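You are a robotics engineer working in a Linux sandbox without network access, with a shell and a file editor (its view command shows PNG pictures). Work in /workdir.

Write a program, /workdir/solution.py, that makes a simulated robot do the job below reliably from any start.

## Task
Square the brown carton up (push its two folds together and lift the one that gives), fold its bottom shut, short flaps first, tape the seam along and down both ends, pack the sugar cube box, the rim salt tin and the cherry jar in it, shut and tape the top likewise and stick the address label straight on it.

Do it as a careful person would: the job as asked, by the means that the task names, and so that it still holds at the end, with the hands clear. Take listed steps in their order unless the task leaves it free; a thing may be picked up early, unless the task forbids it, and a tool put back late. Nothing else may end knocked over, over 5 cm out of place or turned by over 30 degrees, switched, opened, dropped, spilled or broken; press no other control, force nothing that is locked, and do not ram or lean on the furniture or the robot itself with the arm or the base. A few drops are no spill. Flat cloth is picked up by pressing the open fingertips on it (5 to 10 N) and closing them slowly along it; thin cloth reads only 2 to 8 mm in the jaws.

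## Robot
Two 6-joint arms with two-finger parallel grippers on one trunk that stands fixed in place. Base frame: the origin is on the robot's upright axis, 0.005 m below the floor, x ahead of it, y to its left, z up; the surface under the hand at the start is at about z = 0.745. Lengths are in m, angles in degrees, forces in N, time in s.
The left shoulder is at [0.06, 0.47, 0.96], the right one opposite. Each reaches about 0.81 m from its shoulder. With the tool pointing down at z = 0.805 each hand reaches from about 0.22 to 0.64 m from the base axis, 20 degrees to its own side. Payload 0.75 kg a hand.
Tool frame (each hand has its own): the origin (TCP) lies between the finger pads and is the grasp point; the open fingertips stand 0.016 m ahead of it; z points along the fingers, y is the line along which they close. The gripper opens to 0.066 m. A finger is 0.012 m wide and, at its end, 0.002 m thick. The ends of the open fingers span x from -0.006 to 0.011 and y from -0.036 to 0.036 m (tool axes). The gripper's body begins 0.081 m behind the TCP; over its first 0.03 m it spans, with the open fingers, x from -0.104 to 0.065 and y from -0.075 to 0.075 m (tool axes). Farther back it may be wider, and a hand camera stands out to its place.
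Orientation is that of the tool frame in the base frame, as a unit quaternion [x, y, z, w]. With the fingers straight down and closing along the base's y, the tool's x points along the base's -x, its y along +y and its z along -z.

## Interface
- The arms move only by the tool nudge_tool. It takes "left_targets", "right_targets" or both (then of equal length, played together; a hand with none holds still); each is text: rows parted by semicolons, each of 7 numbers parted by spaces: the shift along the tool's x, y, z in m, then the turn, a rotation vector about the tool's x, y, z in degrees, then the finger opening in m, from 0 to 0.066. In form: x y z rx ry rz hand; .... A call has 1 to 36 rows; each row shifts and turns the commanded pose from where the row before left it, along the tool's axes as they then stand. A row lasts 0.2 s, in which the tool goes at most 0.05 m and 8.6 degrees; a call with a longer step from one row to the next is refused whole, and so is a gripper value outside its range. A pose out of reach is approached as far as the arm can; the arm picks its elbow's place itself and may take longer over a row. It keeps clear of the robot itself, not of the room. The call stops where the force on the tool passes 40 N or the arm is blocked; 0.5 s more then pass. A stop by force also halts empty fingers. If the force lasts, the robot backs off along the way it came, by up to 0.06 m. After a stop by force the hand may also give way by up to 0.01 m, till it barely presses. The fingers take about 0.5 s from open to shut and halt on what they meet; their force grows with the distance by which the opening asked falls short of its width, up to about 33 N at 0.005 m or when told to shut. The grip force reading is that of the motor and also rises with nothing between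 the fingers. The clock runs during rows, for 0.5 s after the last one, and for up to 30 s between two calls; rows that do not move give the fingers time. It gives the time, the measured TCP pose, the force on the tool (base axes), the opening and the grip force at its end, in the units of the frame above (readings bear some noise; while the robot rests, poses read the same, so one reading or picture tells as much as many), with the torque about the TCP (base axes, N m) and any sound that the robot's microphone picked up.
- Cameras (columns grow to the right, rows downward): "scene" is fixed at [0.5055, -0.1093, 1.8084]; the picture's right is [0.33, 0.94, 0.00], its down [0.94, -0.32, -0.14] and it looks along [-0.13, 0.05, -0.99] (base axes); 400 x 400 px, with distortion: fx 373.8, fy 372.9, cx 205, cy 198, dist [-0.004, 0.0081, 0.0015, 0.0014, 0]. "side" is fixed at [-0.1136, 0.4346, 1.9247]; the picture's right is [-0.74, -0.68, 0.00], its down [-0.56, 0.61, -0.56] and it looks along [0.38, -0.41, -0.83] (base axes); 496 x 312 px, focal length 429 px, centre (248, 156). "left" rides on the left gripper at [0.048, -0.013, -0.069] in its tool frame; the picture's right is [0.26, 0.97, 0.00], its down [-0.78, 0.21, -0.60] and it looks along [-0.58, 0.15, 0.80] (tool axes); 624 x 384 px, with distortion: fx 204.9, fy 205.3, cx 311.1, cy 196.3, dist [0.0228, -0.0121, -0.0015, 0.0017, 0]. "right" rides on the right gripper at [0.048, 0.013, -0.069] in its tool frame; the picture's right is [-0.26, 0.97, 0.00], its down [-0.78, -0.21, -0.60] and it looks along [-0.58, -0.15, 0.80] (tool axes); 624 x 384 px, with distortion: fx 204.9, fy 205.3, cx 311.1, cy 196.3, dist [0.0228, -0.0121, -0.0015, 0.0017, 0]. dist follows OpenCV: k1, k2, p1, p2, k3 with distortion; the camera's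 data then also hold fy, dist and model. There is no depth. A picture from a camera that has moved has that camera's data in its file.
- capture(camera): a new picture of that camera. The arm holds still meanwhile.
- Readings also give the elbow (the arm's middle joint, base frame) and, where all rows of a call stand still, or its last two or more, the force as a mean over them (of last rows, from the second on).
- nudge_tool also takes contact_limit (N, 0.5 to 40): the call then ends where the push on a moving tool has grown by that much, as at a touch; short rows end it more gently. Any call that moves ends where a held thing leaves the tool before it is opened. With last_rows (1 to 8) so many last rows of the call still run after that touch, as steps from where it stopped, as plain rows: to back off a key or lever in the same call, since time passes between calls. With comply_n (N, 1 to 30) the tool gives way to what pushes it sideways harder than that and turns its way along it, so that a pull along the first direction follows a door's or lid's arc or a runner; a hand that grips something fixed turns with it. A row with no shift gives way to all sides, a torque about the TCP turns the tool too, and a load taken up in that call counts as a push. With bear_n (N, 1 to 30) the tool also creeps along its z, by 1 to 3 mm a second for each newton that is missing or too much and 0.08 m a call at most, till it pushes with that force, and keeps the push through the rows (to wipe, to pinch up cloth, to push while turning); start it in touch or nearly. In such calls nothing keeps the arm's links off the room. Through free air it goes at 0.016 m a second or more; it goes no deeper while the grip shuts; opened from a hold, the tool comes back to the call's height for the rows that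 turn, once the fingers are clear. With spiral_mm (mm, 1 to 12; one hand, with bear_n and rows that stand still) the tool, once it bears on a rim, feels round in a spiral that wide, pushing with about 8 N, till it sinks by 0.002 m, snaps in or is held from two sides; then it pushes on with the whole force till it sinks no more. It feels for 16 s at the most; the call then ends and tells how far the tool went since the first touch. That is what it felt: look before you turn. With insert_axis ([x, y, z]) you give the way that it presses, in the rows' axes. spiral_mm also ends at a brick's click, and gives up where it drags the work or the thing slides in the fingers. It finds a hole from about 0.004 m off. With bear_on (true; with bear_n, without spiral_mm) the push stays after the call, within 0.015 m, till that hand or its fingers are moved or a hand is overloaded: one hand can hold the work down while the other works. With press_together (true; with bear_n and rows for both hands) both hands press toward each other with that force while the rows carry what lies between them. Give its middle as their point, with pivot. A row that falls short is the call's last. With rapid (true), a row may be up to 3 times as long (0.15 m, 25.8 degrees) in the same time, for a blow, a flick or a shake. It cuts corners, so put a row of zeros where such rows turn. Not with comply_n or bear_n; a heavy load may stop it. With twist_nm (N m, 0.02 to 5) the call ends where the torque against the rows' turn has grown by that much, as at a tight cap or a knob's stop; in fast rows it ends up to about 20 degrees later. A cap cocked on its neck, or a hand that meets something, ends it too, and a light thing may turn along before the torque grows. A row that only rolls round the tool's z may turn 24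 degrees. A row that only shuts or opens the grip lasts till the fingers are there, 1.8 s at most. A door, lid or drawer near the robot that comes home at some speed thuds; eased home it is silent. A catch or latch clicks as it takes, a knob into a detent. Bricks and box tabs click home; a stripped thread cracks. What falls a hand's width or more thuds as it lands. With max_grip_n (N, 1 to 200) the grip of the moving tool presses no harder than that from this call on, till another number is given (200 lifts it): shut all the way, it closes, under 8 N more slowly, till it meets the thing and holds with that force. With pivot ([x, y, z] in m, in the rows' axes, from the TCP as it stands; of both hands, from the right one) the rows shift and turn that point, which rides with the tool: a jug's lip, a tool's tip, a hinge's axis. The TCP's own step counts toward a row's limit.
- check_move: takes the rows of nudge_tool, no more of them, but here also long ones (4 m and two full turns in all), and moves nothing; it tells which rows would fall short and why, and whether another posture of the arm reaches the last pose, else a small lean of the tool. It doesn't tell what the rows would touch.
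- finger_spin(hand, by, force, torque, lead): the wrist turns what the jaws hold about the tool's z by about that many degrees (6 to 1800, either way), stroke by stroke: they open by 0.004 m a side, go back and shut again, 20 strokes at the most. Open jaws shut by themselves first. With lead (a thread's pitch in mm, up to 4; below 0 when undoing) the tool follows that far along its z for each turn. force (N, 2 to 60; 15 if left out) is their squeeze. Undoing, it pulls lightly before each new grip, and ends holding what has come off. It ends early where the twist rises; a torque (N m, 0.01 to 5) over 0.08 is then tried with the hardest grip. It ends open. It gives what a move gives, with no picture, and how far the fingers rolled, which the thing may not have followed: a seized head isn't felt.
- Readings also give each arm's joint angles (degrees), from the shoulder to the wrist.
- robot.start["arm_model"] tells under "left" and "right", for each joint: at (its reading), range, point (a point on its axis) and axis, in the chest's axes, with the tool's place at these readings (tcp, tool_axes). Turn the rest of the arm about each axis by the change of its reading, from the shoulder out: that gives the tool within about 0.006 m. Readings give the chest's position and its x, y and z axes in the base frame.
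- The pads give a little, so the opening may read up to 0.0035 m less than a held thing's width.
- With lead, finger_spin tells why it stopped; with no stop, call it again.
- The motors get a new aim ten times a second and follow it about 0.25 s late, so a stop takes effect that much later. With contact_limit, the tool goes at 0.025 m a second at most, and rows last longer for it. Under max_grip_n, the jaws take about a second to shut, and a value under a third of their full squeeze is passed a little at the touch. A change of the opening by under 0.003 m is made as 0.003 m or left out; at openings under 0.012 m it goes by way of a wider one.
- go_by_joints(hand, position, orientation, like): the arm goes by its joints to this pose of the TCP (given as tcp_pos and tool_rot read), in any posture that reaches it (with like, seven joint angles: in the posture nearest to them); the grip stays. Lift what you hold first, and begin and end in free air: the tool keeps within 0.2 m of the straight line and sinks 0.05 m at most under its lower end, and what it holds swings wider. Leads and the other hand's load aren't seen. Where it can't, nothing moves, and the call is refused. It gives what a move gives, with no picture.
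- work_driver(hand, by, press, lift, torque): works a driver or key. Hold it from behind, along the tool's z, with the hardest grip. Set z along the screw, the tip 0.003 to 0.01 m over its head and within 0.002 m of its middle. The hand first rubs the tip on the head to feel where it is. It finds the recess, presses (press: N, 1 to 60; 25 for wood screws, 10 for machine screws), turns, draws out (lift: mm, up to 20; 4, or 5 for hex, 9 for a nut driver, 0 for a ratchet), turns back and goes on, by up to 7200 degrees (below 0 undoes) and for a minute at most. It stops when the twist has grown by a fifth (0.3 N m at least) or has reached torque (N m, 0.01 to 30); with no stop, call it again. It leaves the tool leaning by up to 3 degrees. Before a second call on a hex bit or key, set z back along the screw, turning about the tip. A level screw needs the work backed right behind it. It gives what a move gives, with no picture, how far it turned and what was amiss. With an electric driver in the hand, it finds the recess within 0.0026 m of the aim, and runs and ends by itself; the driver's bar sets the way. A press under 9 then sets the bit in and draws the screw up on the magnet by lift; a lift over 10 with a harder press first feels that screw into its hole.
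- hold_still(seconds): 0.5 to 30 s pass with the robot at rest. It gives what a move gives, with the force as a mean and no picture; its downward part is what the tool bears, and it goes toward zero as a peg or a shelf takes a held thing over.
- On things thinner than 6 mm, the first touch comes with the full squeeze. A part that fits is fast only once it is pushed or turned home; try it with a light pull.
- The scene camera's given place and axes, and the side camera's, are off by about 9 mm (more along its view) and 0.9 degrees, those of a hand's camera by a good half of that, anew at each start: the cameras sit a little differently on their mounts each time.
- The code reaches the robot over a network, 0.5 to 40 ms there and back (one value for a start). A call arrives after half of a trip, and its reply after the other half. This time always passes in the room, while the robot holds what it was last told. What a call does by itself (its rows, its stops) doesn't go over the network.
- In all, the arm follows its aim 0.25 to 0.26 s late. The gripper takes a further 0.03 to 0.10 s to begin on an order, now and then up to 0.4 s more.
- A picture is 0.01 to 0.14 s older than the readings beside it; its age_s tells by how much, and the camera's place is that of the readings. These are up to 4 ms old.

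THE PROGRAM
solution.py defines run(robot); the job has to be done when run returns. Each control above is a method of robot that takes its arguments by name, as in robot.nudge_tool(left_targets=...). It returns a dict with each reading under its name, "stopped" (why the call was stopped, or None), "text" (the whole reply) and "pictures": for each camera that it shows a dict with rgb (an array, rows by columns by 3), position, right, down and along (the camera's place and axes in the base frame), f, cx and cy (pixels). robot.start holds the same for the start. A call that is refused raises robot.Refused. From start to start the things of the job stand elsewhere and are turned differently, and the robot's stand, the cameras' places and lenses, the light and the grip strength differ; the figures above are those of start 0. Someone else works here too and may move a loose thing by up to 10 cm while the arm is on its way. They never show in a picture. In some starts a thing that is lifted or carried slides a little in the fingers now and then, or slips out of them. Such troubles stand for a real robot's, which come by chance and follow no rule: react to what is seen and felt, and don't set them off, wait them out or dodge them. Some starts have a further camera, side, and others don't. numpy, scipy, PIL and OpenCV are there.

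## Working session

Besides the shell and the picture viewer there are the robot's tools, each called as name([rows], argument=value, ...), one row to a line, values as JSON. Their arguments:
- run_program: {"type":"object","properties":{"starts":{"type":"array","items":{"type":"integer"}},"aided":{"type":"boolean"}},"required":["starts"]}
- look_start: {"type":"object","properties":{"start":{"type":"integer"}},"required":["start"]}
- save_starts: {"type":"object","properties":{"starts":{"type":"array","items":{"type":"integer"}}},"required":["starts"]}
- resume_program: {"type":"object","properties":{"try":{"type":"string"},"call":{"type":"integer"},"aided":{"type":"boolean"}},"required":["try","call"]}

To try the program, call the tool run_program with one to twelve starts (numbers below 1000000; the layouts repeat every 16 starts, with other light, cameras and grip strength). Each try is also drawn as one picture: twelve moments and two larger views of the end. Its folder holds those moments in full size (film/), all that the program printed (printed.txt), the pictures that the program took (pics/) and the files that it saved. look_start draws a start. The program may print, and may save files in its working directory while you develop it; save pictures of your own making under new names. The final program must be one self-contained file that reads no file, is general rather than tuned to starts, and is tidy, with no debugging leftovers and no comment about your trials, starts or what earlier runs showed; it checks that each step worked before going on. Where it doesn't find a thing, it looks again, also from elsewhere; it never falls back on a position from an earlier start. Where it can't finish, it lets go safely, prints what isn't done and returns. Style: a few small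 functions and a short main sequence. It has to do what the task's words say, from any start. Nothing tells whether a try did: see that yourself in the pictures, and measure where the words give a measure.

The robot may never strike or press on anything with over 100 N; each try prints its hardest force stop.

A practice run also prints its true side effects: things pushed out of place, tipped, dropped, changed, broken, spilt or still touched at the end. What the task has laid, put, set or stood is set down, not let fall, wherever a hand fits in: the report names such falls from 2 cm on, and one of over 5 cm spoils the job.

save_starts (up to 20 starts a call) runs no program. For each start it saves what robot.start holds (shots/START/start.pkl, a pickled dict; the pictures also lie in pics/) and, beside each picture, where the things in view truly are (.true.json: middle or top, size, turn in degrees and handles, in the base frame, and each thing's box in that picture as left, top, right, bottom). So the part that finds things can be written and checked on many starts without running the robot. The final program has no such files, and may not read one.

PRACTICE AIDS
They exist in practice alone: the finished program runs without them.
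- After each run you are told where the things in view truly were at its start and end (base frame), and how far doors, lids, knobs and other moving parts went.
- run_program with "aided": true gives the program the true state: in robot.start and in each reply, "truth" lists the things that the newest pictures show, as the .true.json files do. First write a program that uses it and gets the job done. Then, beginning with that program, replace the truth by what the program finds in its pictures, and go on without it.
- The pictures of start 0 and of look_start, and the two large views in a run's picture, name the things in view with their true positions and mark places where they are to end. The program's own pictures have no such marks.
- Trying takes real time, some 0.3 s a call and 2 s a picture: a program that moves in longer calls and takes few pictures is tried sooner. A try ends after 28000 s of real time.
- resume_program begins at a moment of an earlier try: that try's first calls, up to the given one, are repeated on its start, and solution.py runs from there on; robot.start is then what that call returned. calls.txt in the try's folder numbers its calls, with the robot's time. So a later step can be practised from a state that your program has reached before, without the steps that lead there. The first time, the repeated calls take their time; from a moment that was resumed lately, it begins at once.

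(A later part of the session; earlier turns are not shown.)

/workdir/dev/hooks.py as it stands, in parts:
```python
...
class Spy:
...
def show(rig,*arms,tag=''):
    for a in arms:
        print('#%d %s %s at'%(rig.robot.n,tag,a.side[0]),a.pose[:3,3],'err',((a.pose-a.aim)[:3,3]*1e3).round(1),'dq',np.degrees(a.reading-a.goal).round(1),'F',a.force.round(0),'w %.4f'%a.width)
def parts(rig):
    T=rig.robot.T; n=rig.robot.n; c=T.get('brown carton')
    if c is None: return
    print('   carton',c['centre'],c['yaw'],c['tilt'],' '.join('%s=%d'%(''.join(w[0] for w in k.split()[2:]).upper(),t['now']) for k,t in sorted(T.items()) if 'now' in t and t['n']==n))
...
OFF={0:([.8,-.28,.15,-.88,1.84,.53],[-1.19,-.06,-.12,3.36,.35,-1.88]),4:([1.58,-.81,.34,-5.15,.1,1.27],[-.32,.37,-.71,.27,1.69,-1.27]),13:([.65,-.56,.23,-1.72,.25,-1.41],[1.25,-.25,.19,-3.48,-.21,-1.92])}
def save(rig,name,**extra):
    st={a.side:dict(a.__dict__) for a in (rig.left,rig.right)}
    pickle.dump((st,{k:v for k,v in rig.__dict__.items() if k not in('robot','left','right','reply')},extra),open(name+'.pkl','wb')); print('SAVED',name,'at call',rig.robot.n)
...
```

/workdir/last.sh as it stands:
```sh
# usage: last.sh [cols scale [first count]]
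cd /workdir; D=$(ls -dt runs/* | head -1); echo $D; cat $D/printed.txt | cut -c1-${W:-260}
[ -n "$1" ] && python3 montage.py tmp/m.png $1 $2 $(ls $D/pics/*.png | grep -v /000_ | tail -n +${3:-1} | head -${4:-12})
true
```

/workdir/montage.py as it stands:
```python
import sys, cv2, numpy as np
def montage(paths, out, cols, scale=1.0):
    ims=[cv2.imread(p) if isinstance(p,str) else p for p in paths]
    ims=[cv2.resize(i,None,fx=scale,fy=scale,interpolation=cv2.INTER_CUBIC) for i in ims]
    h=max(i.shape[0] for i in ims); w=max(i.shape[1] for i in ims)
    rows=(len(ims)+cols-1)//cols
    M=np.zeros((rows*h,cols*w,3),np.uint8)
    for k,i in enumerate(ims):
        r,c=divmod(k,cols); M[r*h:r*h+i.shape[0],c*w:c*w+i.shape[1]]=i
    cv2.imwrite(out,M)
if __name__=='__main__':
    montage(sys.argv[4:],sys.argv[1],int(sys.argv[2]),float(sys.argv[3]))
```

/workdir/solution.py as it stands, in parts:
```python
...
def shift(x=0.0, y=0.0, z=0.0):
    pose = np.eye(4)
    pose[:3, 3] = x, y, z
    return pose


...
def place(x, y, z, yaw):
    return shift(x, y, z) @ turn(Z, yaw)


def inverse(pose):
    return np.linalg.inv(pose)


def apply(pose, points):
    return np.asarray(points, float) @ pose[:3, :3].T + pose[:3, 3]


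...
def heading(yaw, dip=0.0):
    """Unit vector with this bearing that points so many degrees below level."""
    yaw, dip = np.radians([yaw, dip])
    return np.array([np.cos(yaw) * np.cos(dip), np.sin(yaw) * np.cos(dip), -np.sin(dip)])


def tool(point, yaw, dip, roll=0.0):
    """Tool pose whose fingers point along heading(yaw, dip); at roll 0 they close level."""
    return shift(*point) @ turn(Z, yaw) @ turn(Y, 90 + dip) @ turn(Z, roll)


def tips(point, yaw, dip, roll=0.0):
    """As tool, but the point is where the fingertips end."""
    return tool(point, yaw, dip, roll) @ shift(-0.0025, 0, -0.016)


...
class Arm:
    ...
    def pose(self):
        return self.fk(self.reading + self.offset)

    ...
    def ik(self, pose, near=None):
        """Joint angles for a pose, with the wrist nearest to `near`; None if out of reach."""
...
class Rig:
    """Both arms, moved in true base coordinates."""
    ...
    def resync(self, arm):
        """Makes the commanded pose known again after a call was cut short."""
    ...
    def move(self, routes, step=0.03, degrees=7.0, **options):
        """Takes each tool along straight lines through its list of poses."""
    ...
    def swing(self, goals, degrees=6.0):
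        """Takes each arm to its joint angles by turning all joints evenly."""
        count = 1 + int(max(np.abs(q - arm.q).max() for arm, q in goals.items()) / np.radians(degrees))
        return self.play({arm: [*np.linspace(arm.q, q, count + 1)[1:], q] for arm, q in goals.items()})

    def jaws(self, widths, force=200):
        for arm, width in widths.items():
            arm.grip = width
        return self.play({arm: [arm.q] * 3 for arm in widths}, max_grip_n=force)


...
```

```bash
cd /workdir; ./last.sh 4 0.6 5 | head -14
```

```text
runs/010_start4
-0.038 0.004 90
#5  r at [ 0.44  -0.588  0.82 ] err [-1.  -0.8 -2.4] dq [-0.1  0.4 -0.1 -0.   0.2 -0.4] F [ -2.   1. -13.] w 0.0218
20.5
   gun [0.479, -0.56, 0.814] 13.0 18 [0.74, 0.889] [[0.396, -0.596, 0.843]] fresh
   gun [0.475, -0.561, 0.771] 12.0 0 [0.742, 0.8] [[0.388, -0.598, 0.771]] fresh
-0.038 0.014 90
#13  r at [ 0.443 -0.587  0.83 ] err [-1.1  0.4 -2.3] dq [ 0.   0.4 -0.1 -0.   0.2  0.1] F [ -2.   0. -14.] w 0.0218
20.0
   gun [0.477, -0.56, 0.816] 12.0 18 [0.74, 0.892] [[0.394, -0.596, 0.845]] fresh
   gun [0.476, -0.561, 0.771] 12.0 0 [0.742, 0.8] [[0.388, -0.597, 0.771]] fresh
-0.03 0.006 65
#21  r at [ 0.444 -0.587  0.82 ] err [-2.6 -0.3 -4. ] dq [-0.1  0.5 -0.1 -0.9  0.4  0.8] F [ -1.   2. -15.] w 0.0218
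19.7
```

View /workdir/tmp/m.png

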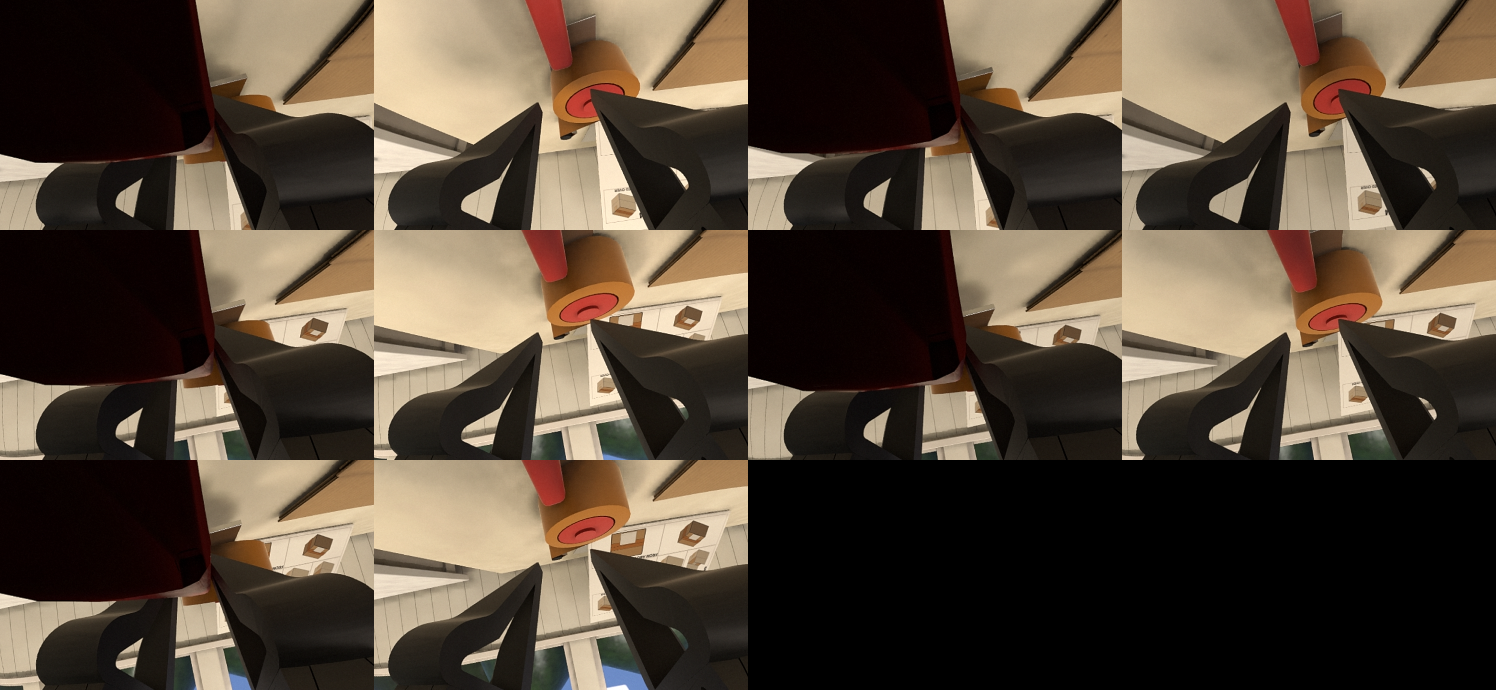

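```bash
cd /workdir; cat > dev/e6.py <<'E'
NOSE=shift(.140,-.051,.029)   # roller centre in G
def gunpose(p,lead,phi):
    # roller centre at p, handle (-x) at phi from the lead direction, z = up x lead
    d=heading(lead); h=d*np.cos(np.radians(phi))+Z*np.sin(np.radians(phi)); gz=np.cross(Z,d)
    T=shift(*p); T[:3,:3]=np.column_stack([-h,np.cross(gz,-h),gz]); return T
def gun_in_hand(rig,hold,cam='side'):
    rig.robot.capture(camera=cam); t=rig.robot.T['red tape gun']; N=rig.right.pose@inverse(hold)
    a=apply(inverse(N),t['centre']); b=apply(inverse(N),t['handles'][0]); d=a-b
    print('   gun mid err',((a-[-.14,.051,0])*1e3).round(0),'in-plane %.1f out %.1f'%(np.degrees(np.arctan2(d[1],d[0])-np.arctan2(.0185,.0934)),np.degrees(np.arctan2(d[2],d[0]))),'' if t['n']==rig.robot.n else 'OLD',rig.reply['right_ft_torque'])
def run(robot):
    rig=Rig(Spy(robot)); L,R=rig.left,rig.right
    L.offset,R.offset=np.radians(OFF[4]); rig.resync(L); rig.resync(R)
    G=place(.472,-.561,.742,12); T=G@tips([-.030,-.019,.012],0,53); R.grip=.04
    hold=inverse(G@NOSE)@T
    rig.move({R:[shift(z=.08)@T,T]}); rig.jaws({R:0}); R.load=(.33,apply(inverse(hold),[-.12,.05,0]))
    rig.move({R:[shift(z=.06)@T]},step=.008); show(rig,R); gun_in_hand(rig,hold)
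    rig.move({R:[shift(z=.26)@T]})
    rig.swing({L:L.ik(tool([.42,-.06,.90],-90,60))})
    g=lambda x,z,phi: gunpose([x,-.25,.755+.0125+z],180,phi)@hold
    rig.swing({R:R.ik(g(.5,.08,90))},4); show(rig,R); gun_in_hand(rig,hold); print(np.degrees(R.q))
    save(rig,'gun',hold=hold)
    for z in (.02,.005,0,-.005):
        rig.move({R:[g(.5,z,90)]},step=.01); show(rig,R); gun_in_hand(rig,hold,'left')
    for x in (.49,.47,.44,.40):
        rig.move({R:[g(x,-.005,90)]},step=.005); show(rig,R); gun_in_hand(rig,hold,'left'); parts(rig)
    for x,z in ((.40,.005),(.38,.01),(.35,.012)):
        rig.move({R:[g(x,z,90)]},step=.005); show(rig,R); gun_in_hand(rig,hold,'left'); parts(rig)
    for phi in (110,130,145):
        rig.move({R:[g(.35,-.003,phi)]},step=.005,degrees=3); show(rig,R); gun_in_hand(rig,hold,'left'); parts(rig)
    rig.move({R:[g(.33,.04,145)]},step=.005,degrees=3); show(rig,R); gun_in_hand(rig,hold,'left'); parts(rig)
E
cat src/*.py dev/hooks.py dev/e6.py > solution.py
```

```text
(no output)
```

run_program(starts=[4], aided=true)

```text
start 4: the program ran to its end; ended at 55 s after 41 calls; force stops 0; side effects: gift gun is still touched; picture: runs/011_start4/film.png
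truly, at the start (base frame, m): brown carton middle [0.401, -0.137, 0.744], turned -88.0 degrees; sugar cube box middle [0.337, 0.19, 0.759], turned 132.0 degrees; brown carton inside top [0.352, -0.139, 0.831], turned -88.0 degrees; rim salt tin middle [0.296, 0.061, 0.759], turned 123.0 degrees; cherry jar middle [0.429, 0.044, 0.772], turned 159.0 degrees; address label middle [0.541, 0.134, 0.817], turned -113.0 degrees; brown carton left bottom flap middle [0.305, -0.105, 0.751], turned to 0.0 degrees (shut 90.0, open 0.0); brown carton front bottom flap middle [0.302, -0.14, 0.744], turned to 0.0 degrees (shut 90.0, open 0.0); brown carton left wall middle [0.4, -0.102, 0.751], turned to 2.0 degrees (shut 90.0, open 0.0); brown carton back bottom flap middle [0.307, -0.31, 0.754], turned to 0.0 degrees (shut 90.0, open 0.0); brown carton back wall middle [0.406, -0.307, 0.754], turned to 178.0 degrees (shut 90.0, open 0.0); brown carton left top flap middle [0.495, -0.099, 0.751], turned to 0.0 degrees (shut 90.0, open 0.0); label feeder middle [0.565, 0.123, 0.78], turned -113.0 degrees; brown carton front top flap middle [0.5, -0.134, 0.744], turned to 0.0 degrees (shut 90.0, open 0.0); brown carton back top flap middle [0.505, -0.304, 0.754], turned to 0.0 degrees (shut 90.0, open 0.0)
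truly, at the end (base frame, m): sugar cube box middle [0.337, 0.19, 0.759], turned 132.0 degrees; brown carton inside top [0.352, -0.139, 0.831], turned -88.0 degrees; rim salt tin middle [0.296, 0.061, 0.759], turned 123.0 degrees; cherry jar middle [0.429, 0.044, 0.772], turned 159.0 degrees; address label middle [0.541, 0.134, 0.817], turned -113.0 degrees; red tape gun middle [0.477, -0.251, 0.85], turned -177.0 degrees; brown carton back top flap middle [0.505, -0.304, 0.754], turned to 0.4 degrees (shut 90.0, open 0.0); brown carton left wall middle [0.4, -0.102, 0.751], turned to 2.0 degrees (shut 90.0, open 0.0); brown carton back wall middle [0.406, -0.307, 0.754], turned to 178.0 degrees (shut 90.0, open 0.0); brown carton left top flap middle [0.495, -0.099, 0.751], turned to 0.0 degrees (shut 90.0, open 0.0); brown carton front top flap middle [0.5, -0.134, 0.744], turned to 0.0 degrees (shut 90.0, open 0.0); brown carton left bottom flap middle [0.305, -0.105, 0.751], turned to 0.0 degrees (shut 90.0, open 0.0); brown carton front bottom flap middle [0.302, -0.14, 0.744], turned to 0.0 degrees (shut 90.0, open 0.0); brown carton back bottom flap middle [0.307, -0.31, 0.754], turned to 0.0 degrees (shut 90.0, open 0.0); label feeder middle [0.565, 0.123, 0.78], turned -113.0 degrees; leaflet middle [0.762, -0.295, 0.875], turned -93.0 degrees
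truly, parts that move: brown carton left bottom flap turns from 90 (shut) to 0 (open) degrees: 0 at the start, 0 to 0 on the way, 0 at the end; brown carton front bottom flap turns from 90 (shut) to 0 (open) degrees: 0 at the start, 0 to 0 on the way, 0 at the end; brown carton left wall turns from 90 (shut) to 0 (open) degrees: 2 at the start, 2 to 2 on the way, 2 at the end; brown carton back bottom flap turns from 90 (shut) to 0 (open) degrees: 0 at the start, 0 to 0 on the way, 0 at the end; brown carton back wall turns from 90 (shut) to 0 (open) degrees: 178 at the start, 178 to 178 on the way, 178 at the end; brown carton left top flap turns from 90 (shut) to 0 (open) degrees: 0 at the start, 0 to 0 on the way, 0 at the end; brown carton front top flap turns from 90 (shut) to 0 (open) degrees: 0 at the start, 0 to 0 on the way, 0 at the end; brown carton back top flap turns from 90 (shut) to 0 (open) degrees: 0 at the start, 0 to 0.4 on the way, 0.4 at the end
 LTF=0 LW=2
#24  r at [ 0.472 -0.246  0.947] err [0.3 1.3 7.2] dq [ 0.1 -0.9  0.1  0.6 -0.1 -0.3] F [18.  0. -4.] w 0.0218
   gun mid err [-0.  0.  2.] in-plane -1.2 out -0.7  [-0.06, 0.27, 0.29]
   carton [0.401, -0.137, 0.744] -88.0 0 BBF=0 BTF=0 BW=178 FBF=0 FTF=0 LBF=0 LTF=0 LW=2
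#26  r at [ 0.433 -0.246  0.948] err [0.7 1.6 7.4] dq [ 0.1 -1.1  0.3  0.7 -0.5 -0.2] F [16.  1. -3.] w 0.0218
   gun mid err [ 0. -0.  2.] in-plane -0.7 out -0.2  [-0.05, 0.3, 0.28]
   carton [0.401, -0.137, 0.744] -88.0 0 BBF=0 BTF=0 BW=178 FBF=0 FTF=0 LBF=0 LTF=0 LW=2
#28  r at [ 0.431 -0.245  0.953] err [-1.1  1.8  3.2] dq [ 0.2 -0.4 -0.   0.   0.1 -0. ] F [  2.  -0. -12.] w 0.0218
   gun mid err [-0. -0.  2.] in-plane -0.6 out -0.4  [0.12, 0.01, -0.13]
   carton [0.401, -0.137, 0.744] -88.0 0 BBF=0 BTF=0 BW=178 FBF=0 FTF=0 LBF=0 LTF=0 LW=2
#30  r at [ 0.41  -0.247  0.957] err [-1.5  0.5  1.6] dq [ 0.2 -0.6  0.3 -0.1 -0.3  0.1] F [16.  2. -8.] w 0.0218
   gun mid err [0. 0. 2.] in-plane -0.7 out -0.2  [-0.03, 0.25, 0.31]
   carton [0.401, -0.137, 0.744] -88.0 0 BBF=0 BTF=0 BW=178 FBF=0 FTF=0 LBF=0 LTF=0 LW=2
#32  r at [ 0.381 -0.246  0.958] err [-1.2  1.2  1.3] dq [ 0.3 -0.3  0.1 -0.1 -0.1  0.3] F [16.  1. -7.] w 0.0218
   gun mid err [-0.  0.  2.] in-plane -1.0 out -0.7  [0.0, 0.22, 0.31]
   carton [0.401, -0.137, 0.744] -88.0 0 BBF=0 BTF=0 BW=178 FBF=0 FTF=0 LBF=0 LTF=0 LW=2
#34  r at [ 0.44  -0.246  0.923] err [-1.   1.4  2.9] dq [ 0.2 -0.4  0.1  0.1  0.1  0.3] F [-15.   0.  -0.] w 0.0218
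   gun mid err [-2.  1.  1.] in-plane -0.3 out -0.5  [-0.25, -0.03, -0.17]
   carton [0.401, -0.137, 0.744] -88.0 0 BBF=0 BTF=0 BW=178 FBF=0 FTF=0 LBF=0 LTF=0 LW=2
#36  r at [ 0.488 -0.246  0.884] err [-0.5  1.4  4.1] dq [ 0.2 -0.5  0.1  0.1  0.1 -0.2] F [-20.  -1.  -1.] w 0.0218
   gun mid err [-3.  0.  2.] in-plane -0.7 out -0.5  [-0.3, -0.38, -0.1]
   carton [0.401, -0.137, 0.744] -88.0 0 BBF=0 BTF=0 BW=178 FBF=0 FTF=0 LBF=0 LTF=0 LW=2
#38  r at [ 0.522 -0.244  0.872] err [ 7.8  2.8 31.4] dq [-0.2 -2.5 -0.5  2.7  0.9  1. ] F [-15.  -1.  18.] w 0.0226
   gun mid err [-4. -3.  3.] in-plane -3.0 out 2.6  [-0.04, 0.32, -0.13]
   carton [0.401, -0.137, 0.744] -88.0 0 BBF=0 BTF=0 BW=178 FBF=0 FTF=0 LBF=0 LTF=0 LW=2
#40  r at [ 0.493 -0.246  0.884] err [-0.5  0.8  0.9] dq [ 0.  -0.3  0.5  0.4 -0.2 -0.8] F [ 24.   3. -12.] w 0.0218
   gun mid err [-5. -1.  2.] in-plane -0.8 out 2.3  [0.21, -0.01, 0.12]
   carton [0.401, -0.137, 0.744] -88.0 0 BBF=0 BTF=0 BW=178 FBF=0 FTF=0 LBF=0 LTF=0 LW=2
```

```bash
cd /workdir; W=150 ./last.sh | head -24; cat > crop.py <<'E'
# crop.py cam cols scale x0 x1 y0 y1 rot [first count]
import sys,glob,os,cv2
from montage import montage
a=sys.argv; D=os.environ.get('D') or max(glob.glob('/workdir/runs/*'),key=os.path.getmtime)
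fs=sorted([f for f in glob.glob(D+'/pics/*_%s.png'%a[1]) if '/000_' not in f],key=lambda f:int(os.path.basename(f).split('_')[0]))
if len(a)>9: fs=[f for f in fs if int(os.path.basename(f).split('_')[0])>=int(a[9])][:int(a[10])]
ims=[]
for f in fs:
    im=cv2.imread(f)[int(a[6]):int(a[7]),int(a[4]):int(a[5])]
    if a[8]=='1': im=cv2.rotate(im,cv2.ROTATE_180)
    im=cv2.resize(im,None,fx=float(a[3]),fy=float(a[3]),interpolation=cv2.INTER_CUBIC if float(a[3])>1 else cv2.INTER_AREA); cv2.putText(im,os.path.basename(f)[:-4],(2,12),0,.45,(255,255,0)); ims.append(im)
montage(ims,os.environ.get('O','tmp/m.png'),int(a[2]))
E
python3 crop.py left 5 1.5 180 400 100 280 1
```

```text
runs/011_start4
#5  r at [ 0.44  -0.589  0.831] err [ 1.1 -1.8  2.3] dq [-0.1 -0.2 -0.2 -0.1 -0.   0.1] F [ -2.   0. -13.] w 0.0218
   gun mid err [ 1. -0.  1.] in-plane -0.2 out -0.8  [-0.37, 0.32, -0.24]
#10  r at [ 0.531 -0.247  1.029] err [-0.7 -0.   3.4] dq [-0.  -0.5  0.3  0.2 -0.1 -0.3] F [-20.  -4.  -7.] w 0.0218
   gun mid err [-1.  0.  1.] in-plane -0.8 out -1.0  [-0.23, -0.11, -0.12]
[ 7.618 25.363 76.224 54.325 77.021 85.157]
SAVED gun at call 11
#12  r at [ 0.532 -0.246  0.969] err [0.  1.  3.9] dq [ 0.1 -0.3 -0.1  0.2  0.1  0.1] F [ 4. -0.  2.] w 0.0218
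   gun mid err [ 0. -0.  1.] in-plane -1.3 out -1.0  [-0.13, 0.27, 0.27]
#14  r at [ 0.532 -0.246  0.954] err [-0.2  0.9  3.5] dq [ 0.1 -0.3  0.   0.2  0.  -0.1] F [ 4. -0.  2.] w 0.0218
   gun mid err [0. 0. 1.] in-plane -1.3 out -1.0  [-0.12, 0.28, 0.3]
#16  r at [ 0.532 -0.246  0.948] err [-0.1  0.9  2.7] dq [ 0.1 -0.3  0.2  0.3 -0.2 -0.1] F [ 3. -0.  2.] w 0.0218
   gun mid err [-1. -0.  1.] in-plane -1.3 out -1.0  [-0.02, 0.24, 0.25]
#18  r at [ 0.532 -0.246  0.946] err [0.2 1.  5.8] dq [ 0.1 -0.7  0.1  0.4 -0.2  0. ] F [ 4. -0.  4.] w 0.0218
   gun mid err [-1.  0.  1.] in-plane -0.9 out -0.9  [-0.23, 0.35, 0.31]
#20  r at [ 0.523 -0.247  0.946] err [0.7 0.6 6. ] dq [-0.  -0.5 -0.2  0.2  0.1  0.3] F [20.  1. -4.] w 0.0218
   gun mid err [-0.  0.  1.] in-plane -0.7 out -0.3  [-0.06, 0.29, 0.28]
   carton [0.401, -0.137, 0.744] -88.0 0 BBF=0 BTF=0 BW=178 FBF=0 FTF=0 LBF=0 LTF=0 LW=2
#22  r at [ 0.503 -0.246  0.947] err [0.7 1.  6.9] dq [ 0.1 -0.7 -0.1  0.3  0.1  0.2] F [19.  1. -4.] w 0.0218
   gun mid err [-0. -0.  2.] in-plane -0.8 out -0.3  [-0.09, 0.28, 0.29]
   carton [0.401, -0.137, 0.744] -88.0 0 BBF=0 BTF=0 BW=178 FBF=0 FTF=0 LBF=0 LTF=0 LW=2
#24  r at [ 0.472 -0.246  0.947] err [0.3 1.3 7.2] dq [ 0.1 -0.9  0.1  0.6 -0.1 -0.3] F [18.  0. -4.] w 0.0218
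   gun mid err [-0.  0.  2.] in-plane -1.2 out -0.7  [-0.06, 0.27, 0.29]
   carton [0.401, -0.137, 0.744] -88.0 0 BBF=0 BTF=0 BW=178 FBF=0 FTF=0 LBF=0 LTF=0 LW=2
```

View /workdir/tmp/m.png

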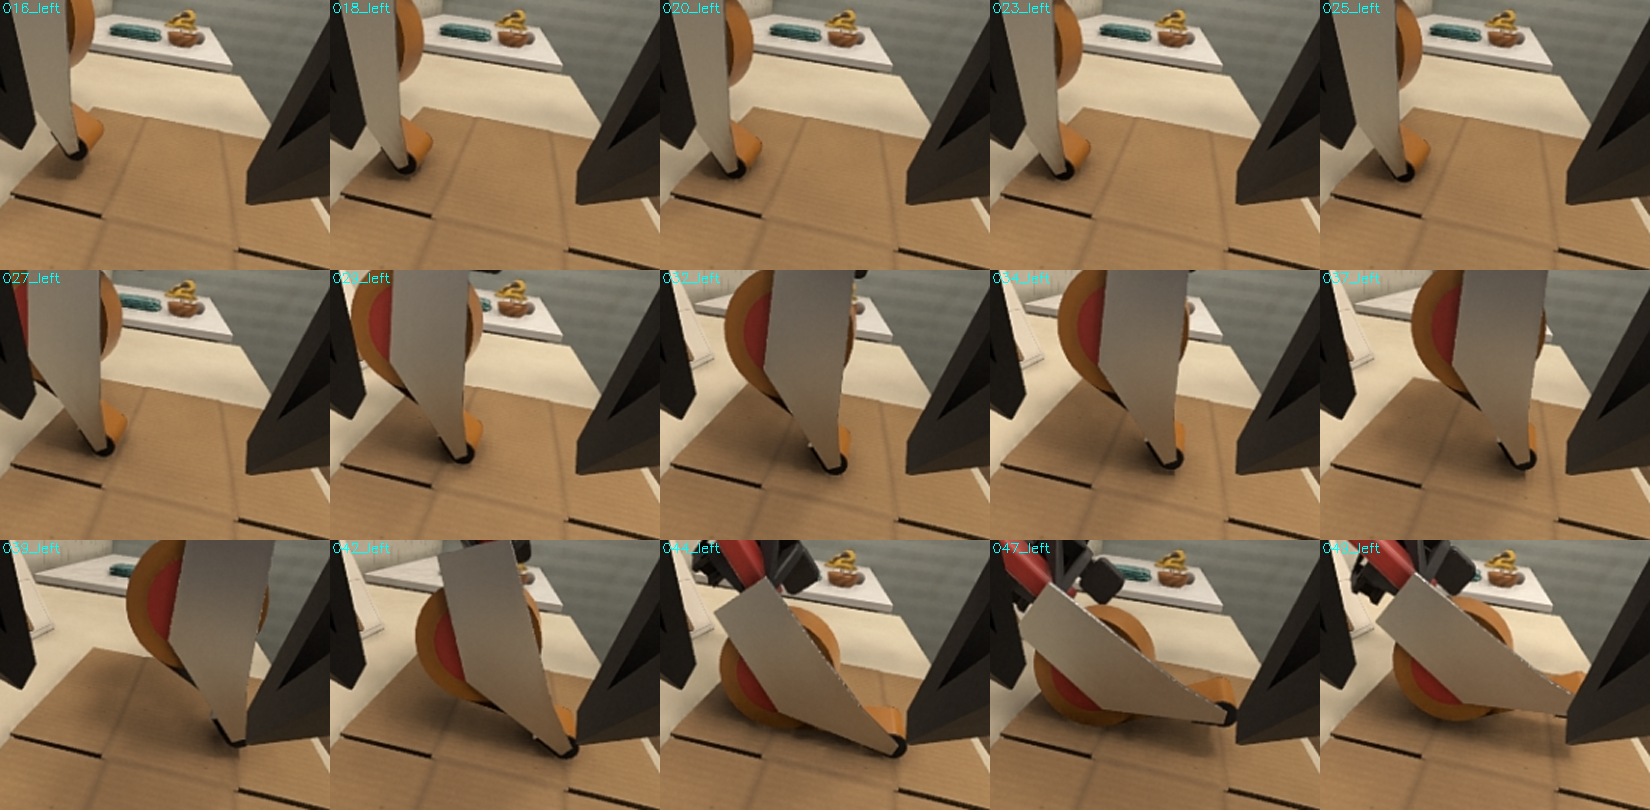

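```bash
cd /workdir; ls; ls runs; cat src/10_core.py
```

```text
crop.py
dev
last.sh
montage.py
pics
runs
shots
solution.py
src
start0
tmp
002_start0
003_start2
004_start2
005_start0
005_start13
005_start4
006_start4
007_start4
008_start4
009_start4
010_start4
011_start4
"""Erects a flat carton, tapes its bottom, packs three goods, tapes its top and labels it."""
import itertools

import cv2
import numpy as np
from scipy.ndimage import map_coordinates
from scipy.optimize import least_squares
from scipy.spatial.transform import Rotation

X, Y, Z = np.eye(3)
OPEN = 0.066


class Failed(Exception):
    """A step did not work and cannot be mended."""


# ---------------------------------------------------------------- geometry

def unit(v):
    return np.asarray(v, float) / np.linalg.norm(v)


def shift(x=0.0, y=0.0, z=0.0):
    pose = np.eye(4)
    pose[:3, 3] = x, y, z
    return pose


def turn(axis, degrees, about=(0.0, 0.0, 0.0)):
    pose = np.eye(4)
    pose[:3, :3] = cv2.Rodrigues(unit(axis) * np.radians(degrees))[0]
    pose[:3, 3] = about - pose[:3, :3] @ about
    return pose


def twist(six):
    """The pose given by a shift and a rotation vector."""
    pose = shift(*six[:3])
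    pose[:3, :3] = cv2.Rodrigues(np.array(six[3:], float))[0]
    return pose


def place(x, y, z, yaw):
    return shift(x, y, z) @ turn(Z, yaw)


def inverse(pose):
    return np.linalg.inv(pose)


def apply(pose, points):
    return np.asarray(points, float) @ pose[:3, :3].T + pose[:3, 3]


def rotvec(pose):
    return Rotation.from_matrix(pose[:3, :3]).as_rotvec()


def yaw_of(pose):
    return np.degrees(np.arctan2(pose[1, 0], pose[0, 0]))


def wrap(degrees, period=360.0):
    return (degrees + period / 2) % period - period / 2


def heading(yaw, dip=0.0):
    """Unit vector with this bearing that points so many degrees below level."""
    yaw, dip = np.radians([yaw, dip])
    return np.array([np.cos(yaw) * np.cos(dip), np.sin(yaw) * np.cos(dip), -np.sin(dip)])


def tool(point, yaw, dip, roll=0.0):
    """Tool pose whose fingers point along heading(yaw, dip); at roll 0 they close level."""
    return shift(*point) @ turn(Z, yaw) @ turn(Y, 90 + dip) @ turn(Z, roll)


def tips(point, yaw, dip, roll=0.0):
    """As tool, but the point is where the fingertips end."""
    return tool(point, yaw, dip, roll) @ shift(-0.0025, 0, -0.016)


def between(a, b, share):
    pose = a @ twist(np.r_[0, 0, 0, rotvec(inverse(a) @ b) * share])
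    pose[:3, 3] = a[:3, 3] + share * (b[:3, 3] - a[:3, 3])
    return pose


def apart(a, b):
    """Distance and angle between two poses."""
    step = inverse(a) @ b
    return np.linalg.norm(step[:3, 3]), np.degrees(np.linalg.norm(rotvec(step)))


# ---------------------------------------------------------------- arms

UPPER_ARM, FOREARM, HAND = np.array([0.05955, 0.0, 0.3]), 0.3, 0.1997
JOINT_LOW = np.radians([-170, -98, 12, -171, -101, -171])
JOINT_HIGH = np.radians([170, 69.5, 170, 171, 122, 171])
FRICTION = np.radians([0.17, 1.12, 0.55, 0.2, 0.25, 0.2])
SAG = np.radians([0, 0.2, 0.125, 0.8, 0.45, 0])
STIFFNESS = np.array([200.0, 120.0, 200.0, 60.0, 60.0, 30.0])


def spin(axis, angle):
    c, s = np.cos(angle), np.sin(angle)
    return np.array([[[1, 0, 0], [0, c, -s], [0, s, c]],
                     [[c, 0, s], [0, 1, 0], [-s, 0, c]],
                     [[c, -s, 0], [s, c, 0], [0, 0, 1]]][axis])


class Arm:
    """Kinematics and servo model of one arm. Joint angles are true ones: reading plus offset."""

    def __init__(self, side, start):
        self.side = side
        self.shoulder = np.add(start["chest position"], start["arm_model"][side]["point"][1])
        self.offset = np.zeros(6)
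        self.mount = np.zeros(6)
        self.trim = np.zeros(6)
        self.load = (0.0, np.zeros(3))
        self.grip = OPEN
        self.read(start)
        self.restart(self.fk(self.reading))

    def read(self, reply):
        angles = np.radians(np.delete(reply[self.side + "_joint angles"], 2))
        self.reading = angles * ([-1, 1, 1, -1, 1, -1] if self.side == "left" else 1)
        self.width = reply[self.side + "_grip_width"]
        self.force = np.array(reply[self.side + "_wrist_force"])

    def restart(self, sent):
        self.sent, self.goal, self.drift = sent, self.reading.copy(), np.zeros(6)

    @property
    def q(self):
        return self.goal + self.offset

    @property
    def aim(self):
        return self.fk(self.q)

    @property
    def pose(self):
        return self.fk(self.reading + self.offset)

    def chain(self, q):
        """Tool pose, a point on each joint's axis, and the axes."""
        waist = spin(2, q[0])
        elbow = self.shoulder + waist @ spin(1, q[1]) @ UPPER_ARM
        fore = waist @ spin(1, q[1] + q[2] - np.pi / 2)
        wrist = elbow + FOREARM * fore[:, 0]
        hand = fore @ spin(0, q[3]) @ spin(1, q[4])
        pose = shift(*(wrist + HAND * hand[:, 0]))
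        pose[:3, :3] = hand @ spin(0, q[5]) @ spin(1, np.pi / 2)
        points = np.array([self.shoulder, self.shoulder, elbow, wrist, wrist, wrist])
        return pose, points, np.array([Z, waist[:, 1], waist[:, 1], fore[:, 0], hand[:, 1], hand[:, 0]])

    def fk(self, q):
        return self.chain(q)[0]

    def ik(self, pose, near=None):
        """Joint angles for a pose, with the wrist nearest to `near`; None if out of reach."""
        near = self.q if near is None else near
        wrist = pose[:3, 3] - HAND * pose[:3, 2] - self.shoulder
        out, span, upper = np.hypot(*wrist[:2]), np.linalg.norm(wrist), np.linalg.norm(UPPER_ARM)
        if not 0.1 < span < upper + FOREARM:
            return None
        lean = np.arctan2(out, wrist[2]) - np.arccos((upper ** 2 + span ** 2 - FOREARM ** 2) / (2 * upper * span))
        a, b = np.arctan2(wrist[1], wrist[0]), lean - np.arctan2(UPPER_ARM[0], UPPER_ARM[2])
        c = np.arctan2(out - upper * np.sin(lean), wrist[2] - upper * np.cos(lean)) - b
        m = (spin(2, a) @ spin(1, b + c - np.pi / 2)).T @ pose[:3, :3] @ spin(1, -np.pi / 2)
        both = np.array([[a, b, c, np.arctan2(s * m[1, 0], -s * m[2, 0]), s * np.arccos(np.clip(m[0, 0], -1, 1)),
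                          np.arctan2(s * m[0, 1], s * m[0, 2])] for s in (1, -1)])
        both = near + wrap(both - near, 2 * np.pi)
        q = both[np.abs(both - near).sum(1).argmin()]
        return q if np.all((q - self.offset > JOINT_LOW) & (q - self.offset < JOINT_HIGH)) else None

    def order(self, q):
        """The pose to command so that the joints come to rest at q despite friction and weight."""
        pose, points, axes = self.chain(q)
        elbow, wrist = points[2], points[3]
        links = [(0.79, 0.25 * self.shoulder + 0.75 * elbow, 2), (0.73, 0.38 * elbow + 0.62 * wrist, 3),
                 (0.67, apply(pose, [-0.01, 0, -0.114]), 6)]

        def torque(mass, centre, joints=6):
            return 9.81 * mass * np.sum(np.cross(points - centre, Z) * axes, 1) * (np.arange(6) < joints)

        self.drift = np.clip(self.drift + (q - self.q) / np.radians(0.1), -1, 1)
        self.goal = q - self.offset
        sag = SAG * sum(torque(*link) for link in links) + torque(self.load[0], apply(pose, self.load[1])) / STIFFNESS
        return self.fk(np.minimum(self.goal + self.drift * FRICTION - sag + self.trim, JOINT_HIGH + 0.007))

    def rows(self, order, count):
        """Rows of nudge_tool that take the commanded pose to `order`."""
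        start, rows = self.sent, []
        for i in range(count):
            step = inverse(self.sent) @ between(start, order, (i + 1) / count)
            rows.append(" ".join("%.6f" % v for v in (*step[:3, 3], *np.degrees(rotvec(step)), self.grip)))
            self.sent = self.sent @ step
        return rows


class Rig:
    """Both arms, moved in true base coordinates."""

    def __init__(self, robot):
        self.robot = robot
        self.left, self.right = Arm("left", robot.start), Arm("right", robot.start)
        self.reply = robot.start

    def note(self, reply):
        self.reply = reply
        self.left.read(reply)
        self.right.read(reply)

    def wait(self, seconds=0.5):
        self.note(self.robot.hold_still(seconds=seconds))

    def play(self, paths, **options):
        """Runs joint paths of equal length together. False if the robot cut them short."""
        rows = {arm: [] for arm in paths}
        for step in zip(*paths.values()):
            orders = {arm: arm.order(q) for arm, q in zip(paths, step)}
            count = 1 + int(max(max(np.divide(apart(arm.sent, orders[arm]), (0.049, 8.5))) for arm in paths))
            for arm in paths:
                rows[arm] += arm.rows(orders[arm], count)
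        for i in range(0, max(map(len, rows.values())), 36):
            targets = {arm.side + "_targets": ";".join(rows[arm][i:i + 36]) for arm in paths}
            self.note(self.robot.nudge_tool(**targets, **options))
            if self.reply["stopped"] or "out of reach" in self.reply["text"]:
                for arm in paths:
                    self.resync(arm)
                return False
        return True

    def resync(self, arm):
        """Makes the commanded pose known again after a call was cut short."""
        arm.restart(None)
        arm.sent = arm.order(arm.q)
        try:
            self.note(self.robot.go_by_joints(hand=arm.side, position=arm.sent[:3, 3].tolist(),
                                              orientation=Rotation.from_matrix(arm.sent[:3, :3]).as_quat().tolist(),
                                              like=self.reply[arm.side + "_joint angles"]))
        except self.robot.Refused:
            pass

    def move(self, routes, step=0.03, degrees=7.0, **options):
        """Takes each tool along straight lines through its list of poses."""
        paths = {arm: [arm.q] for arm in routes}
        last = {arm: arm.aim for arm in routes}
        for goals in zip(*routes.values()):
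            count = 1 + int(max(max(np.divide(apart(last[arm], goal), (step, degrees)))
                                for arm, goal in zip(routes, goals)))
            for arm, goal in zip(routes, goals):
                for i in range(count):
                    q = arm.ik(between(last[arm], goal, (i + 1) / count), paths[arm][-1])
                    if q is None:
                        raise Failed("the %s arm does not reach" % arm.side)
                    paths[arm].append(q)
                last[arm] = goal
        return self.play({arm: path[1:] + path[-1:] for arm, path in paths.items()}, **options)

    def swing(self, goals, degrees=6.0):
        """Takes each arm to its joint angles by turning all joints evenly."""
        count = 1 + int(max(np.abs(q - arm.q).max() for arm, q in goals.items()) / np.radians(degrees))
        return self.play({arm: [*np.linspace(arm.q, q, count + 1)[1:], q] for arm, q in goals.items()})

    def jaws(self, widths, force=200):
        for arm, width in widths.items():
            arm.grip = width
        return self.play({arm: [arm.q] * 3 for arm in widths}, max_grip_n=force)
```

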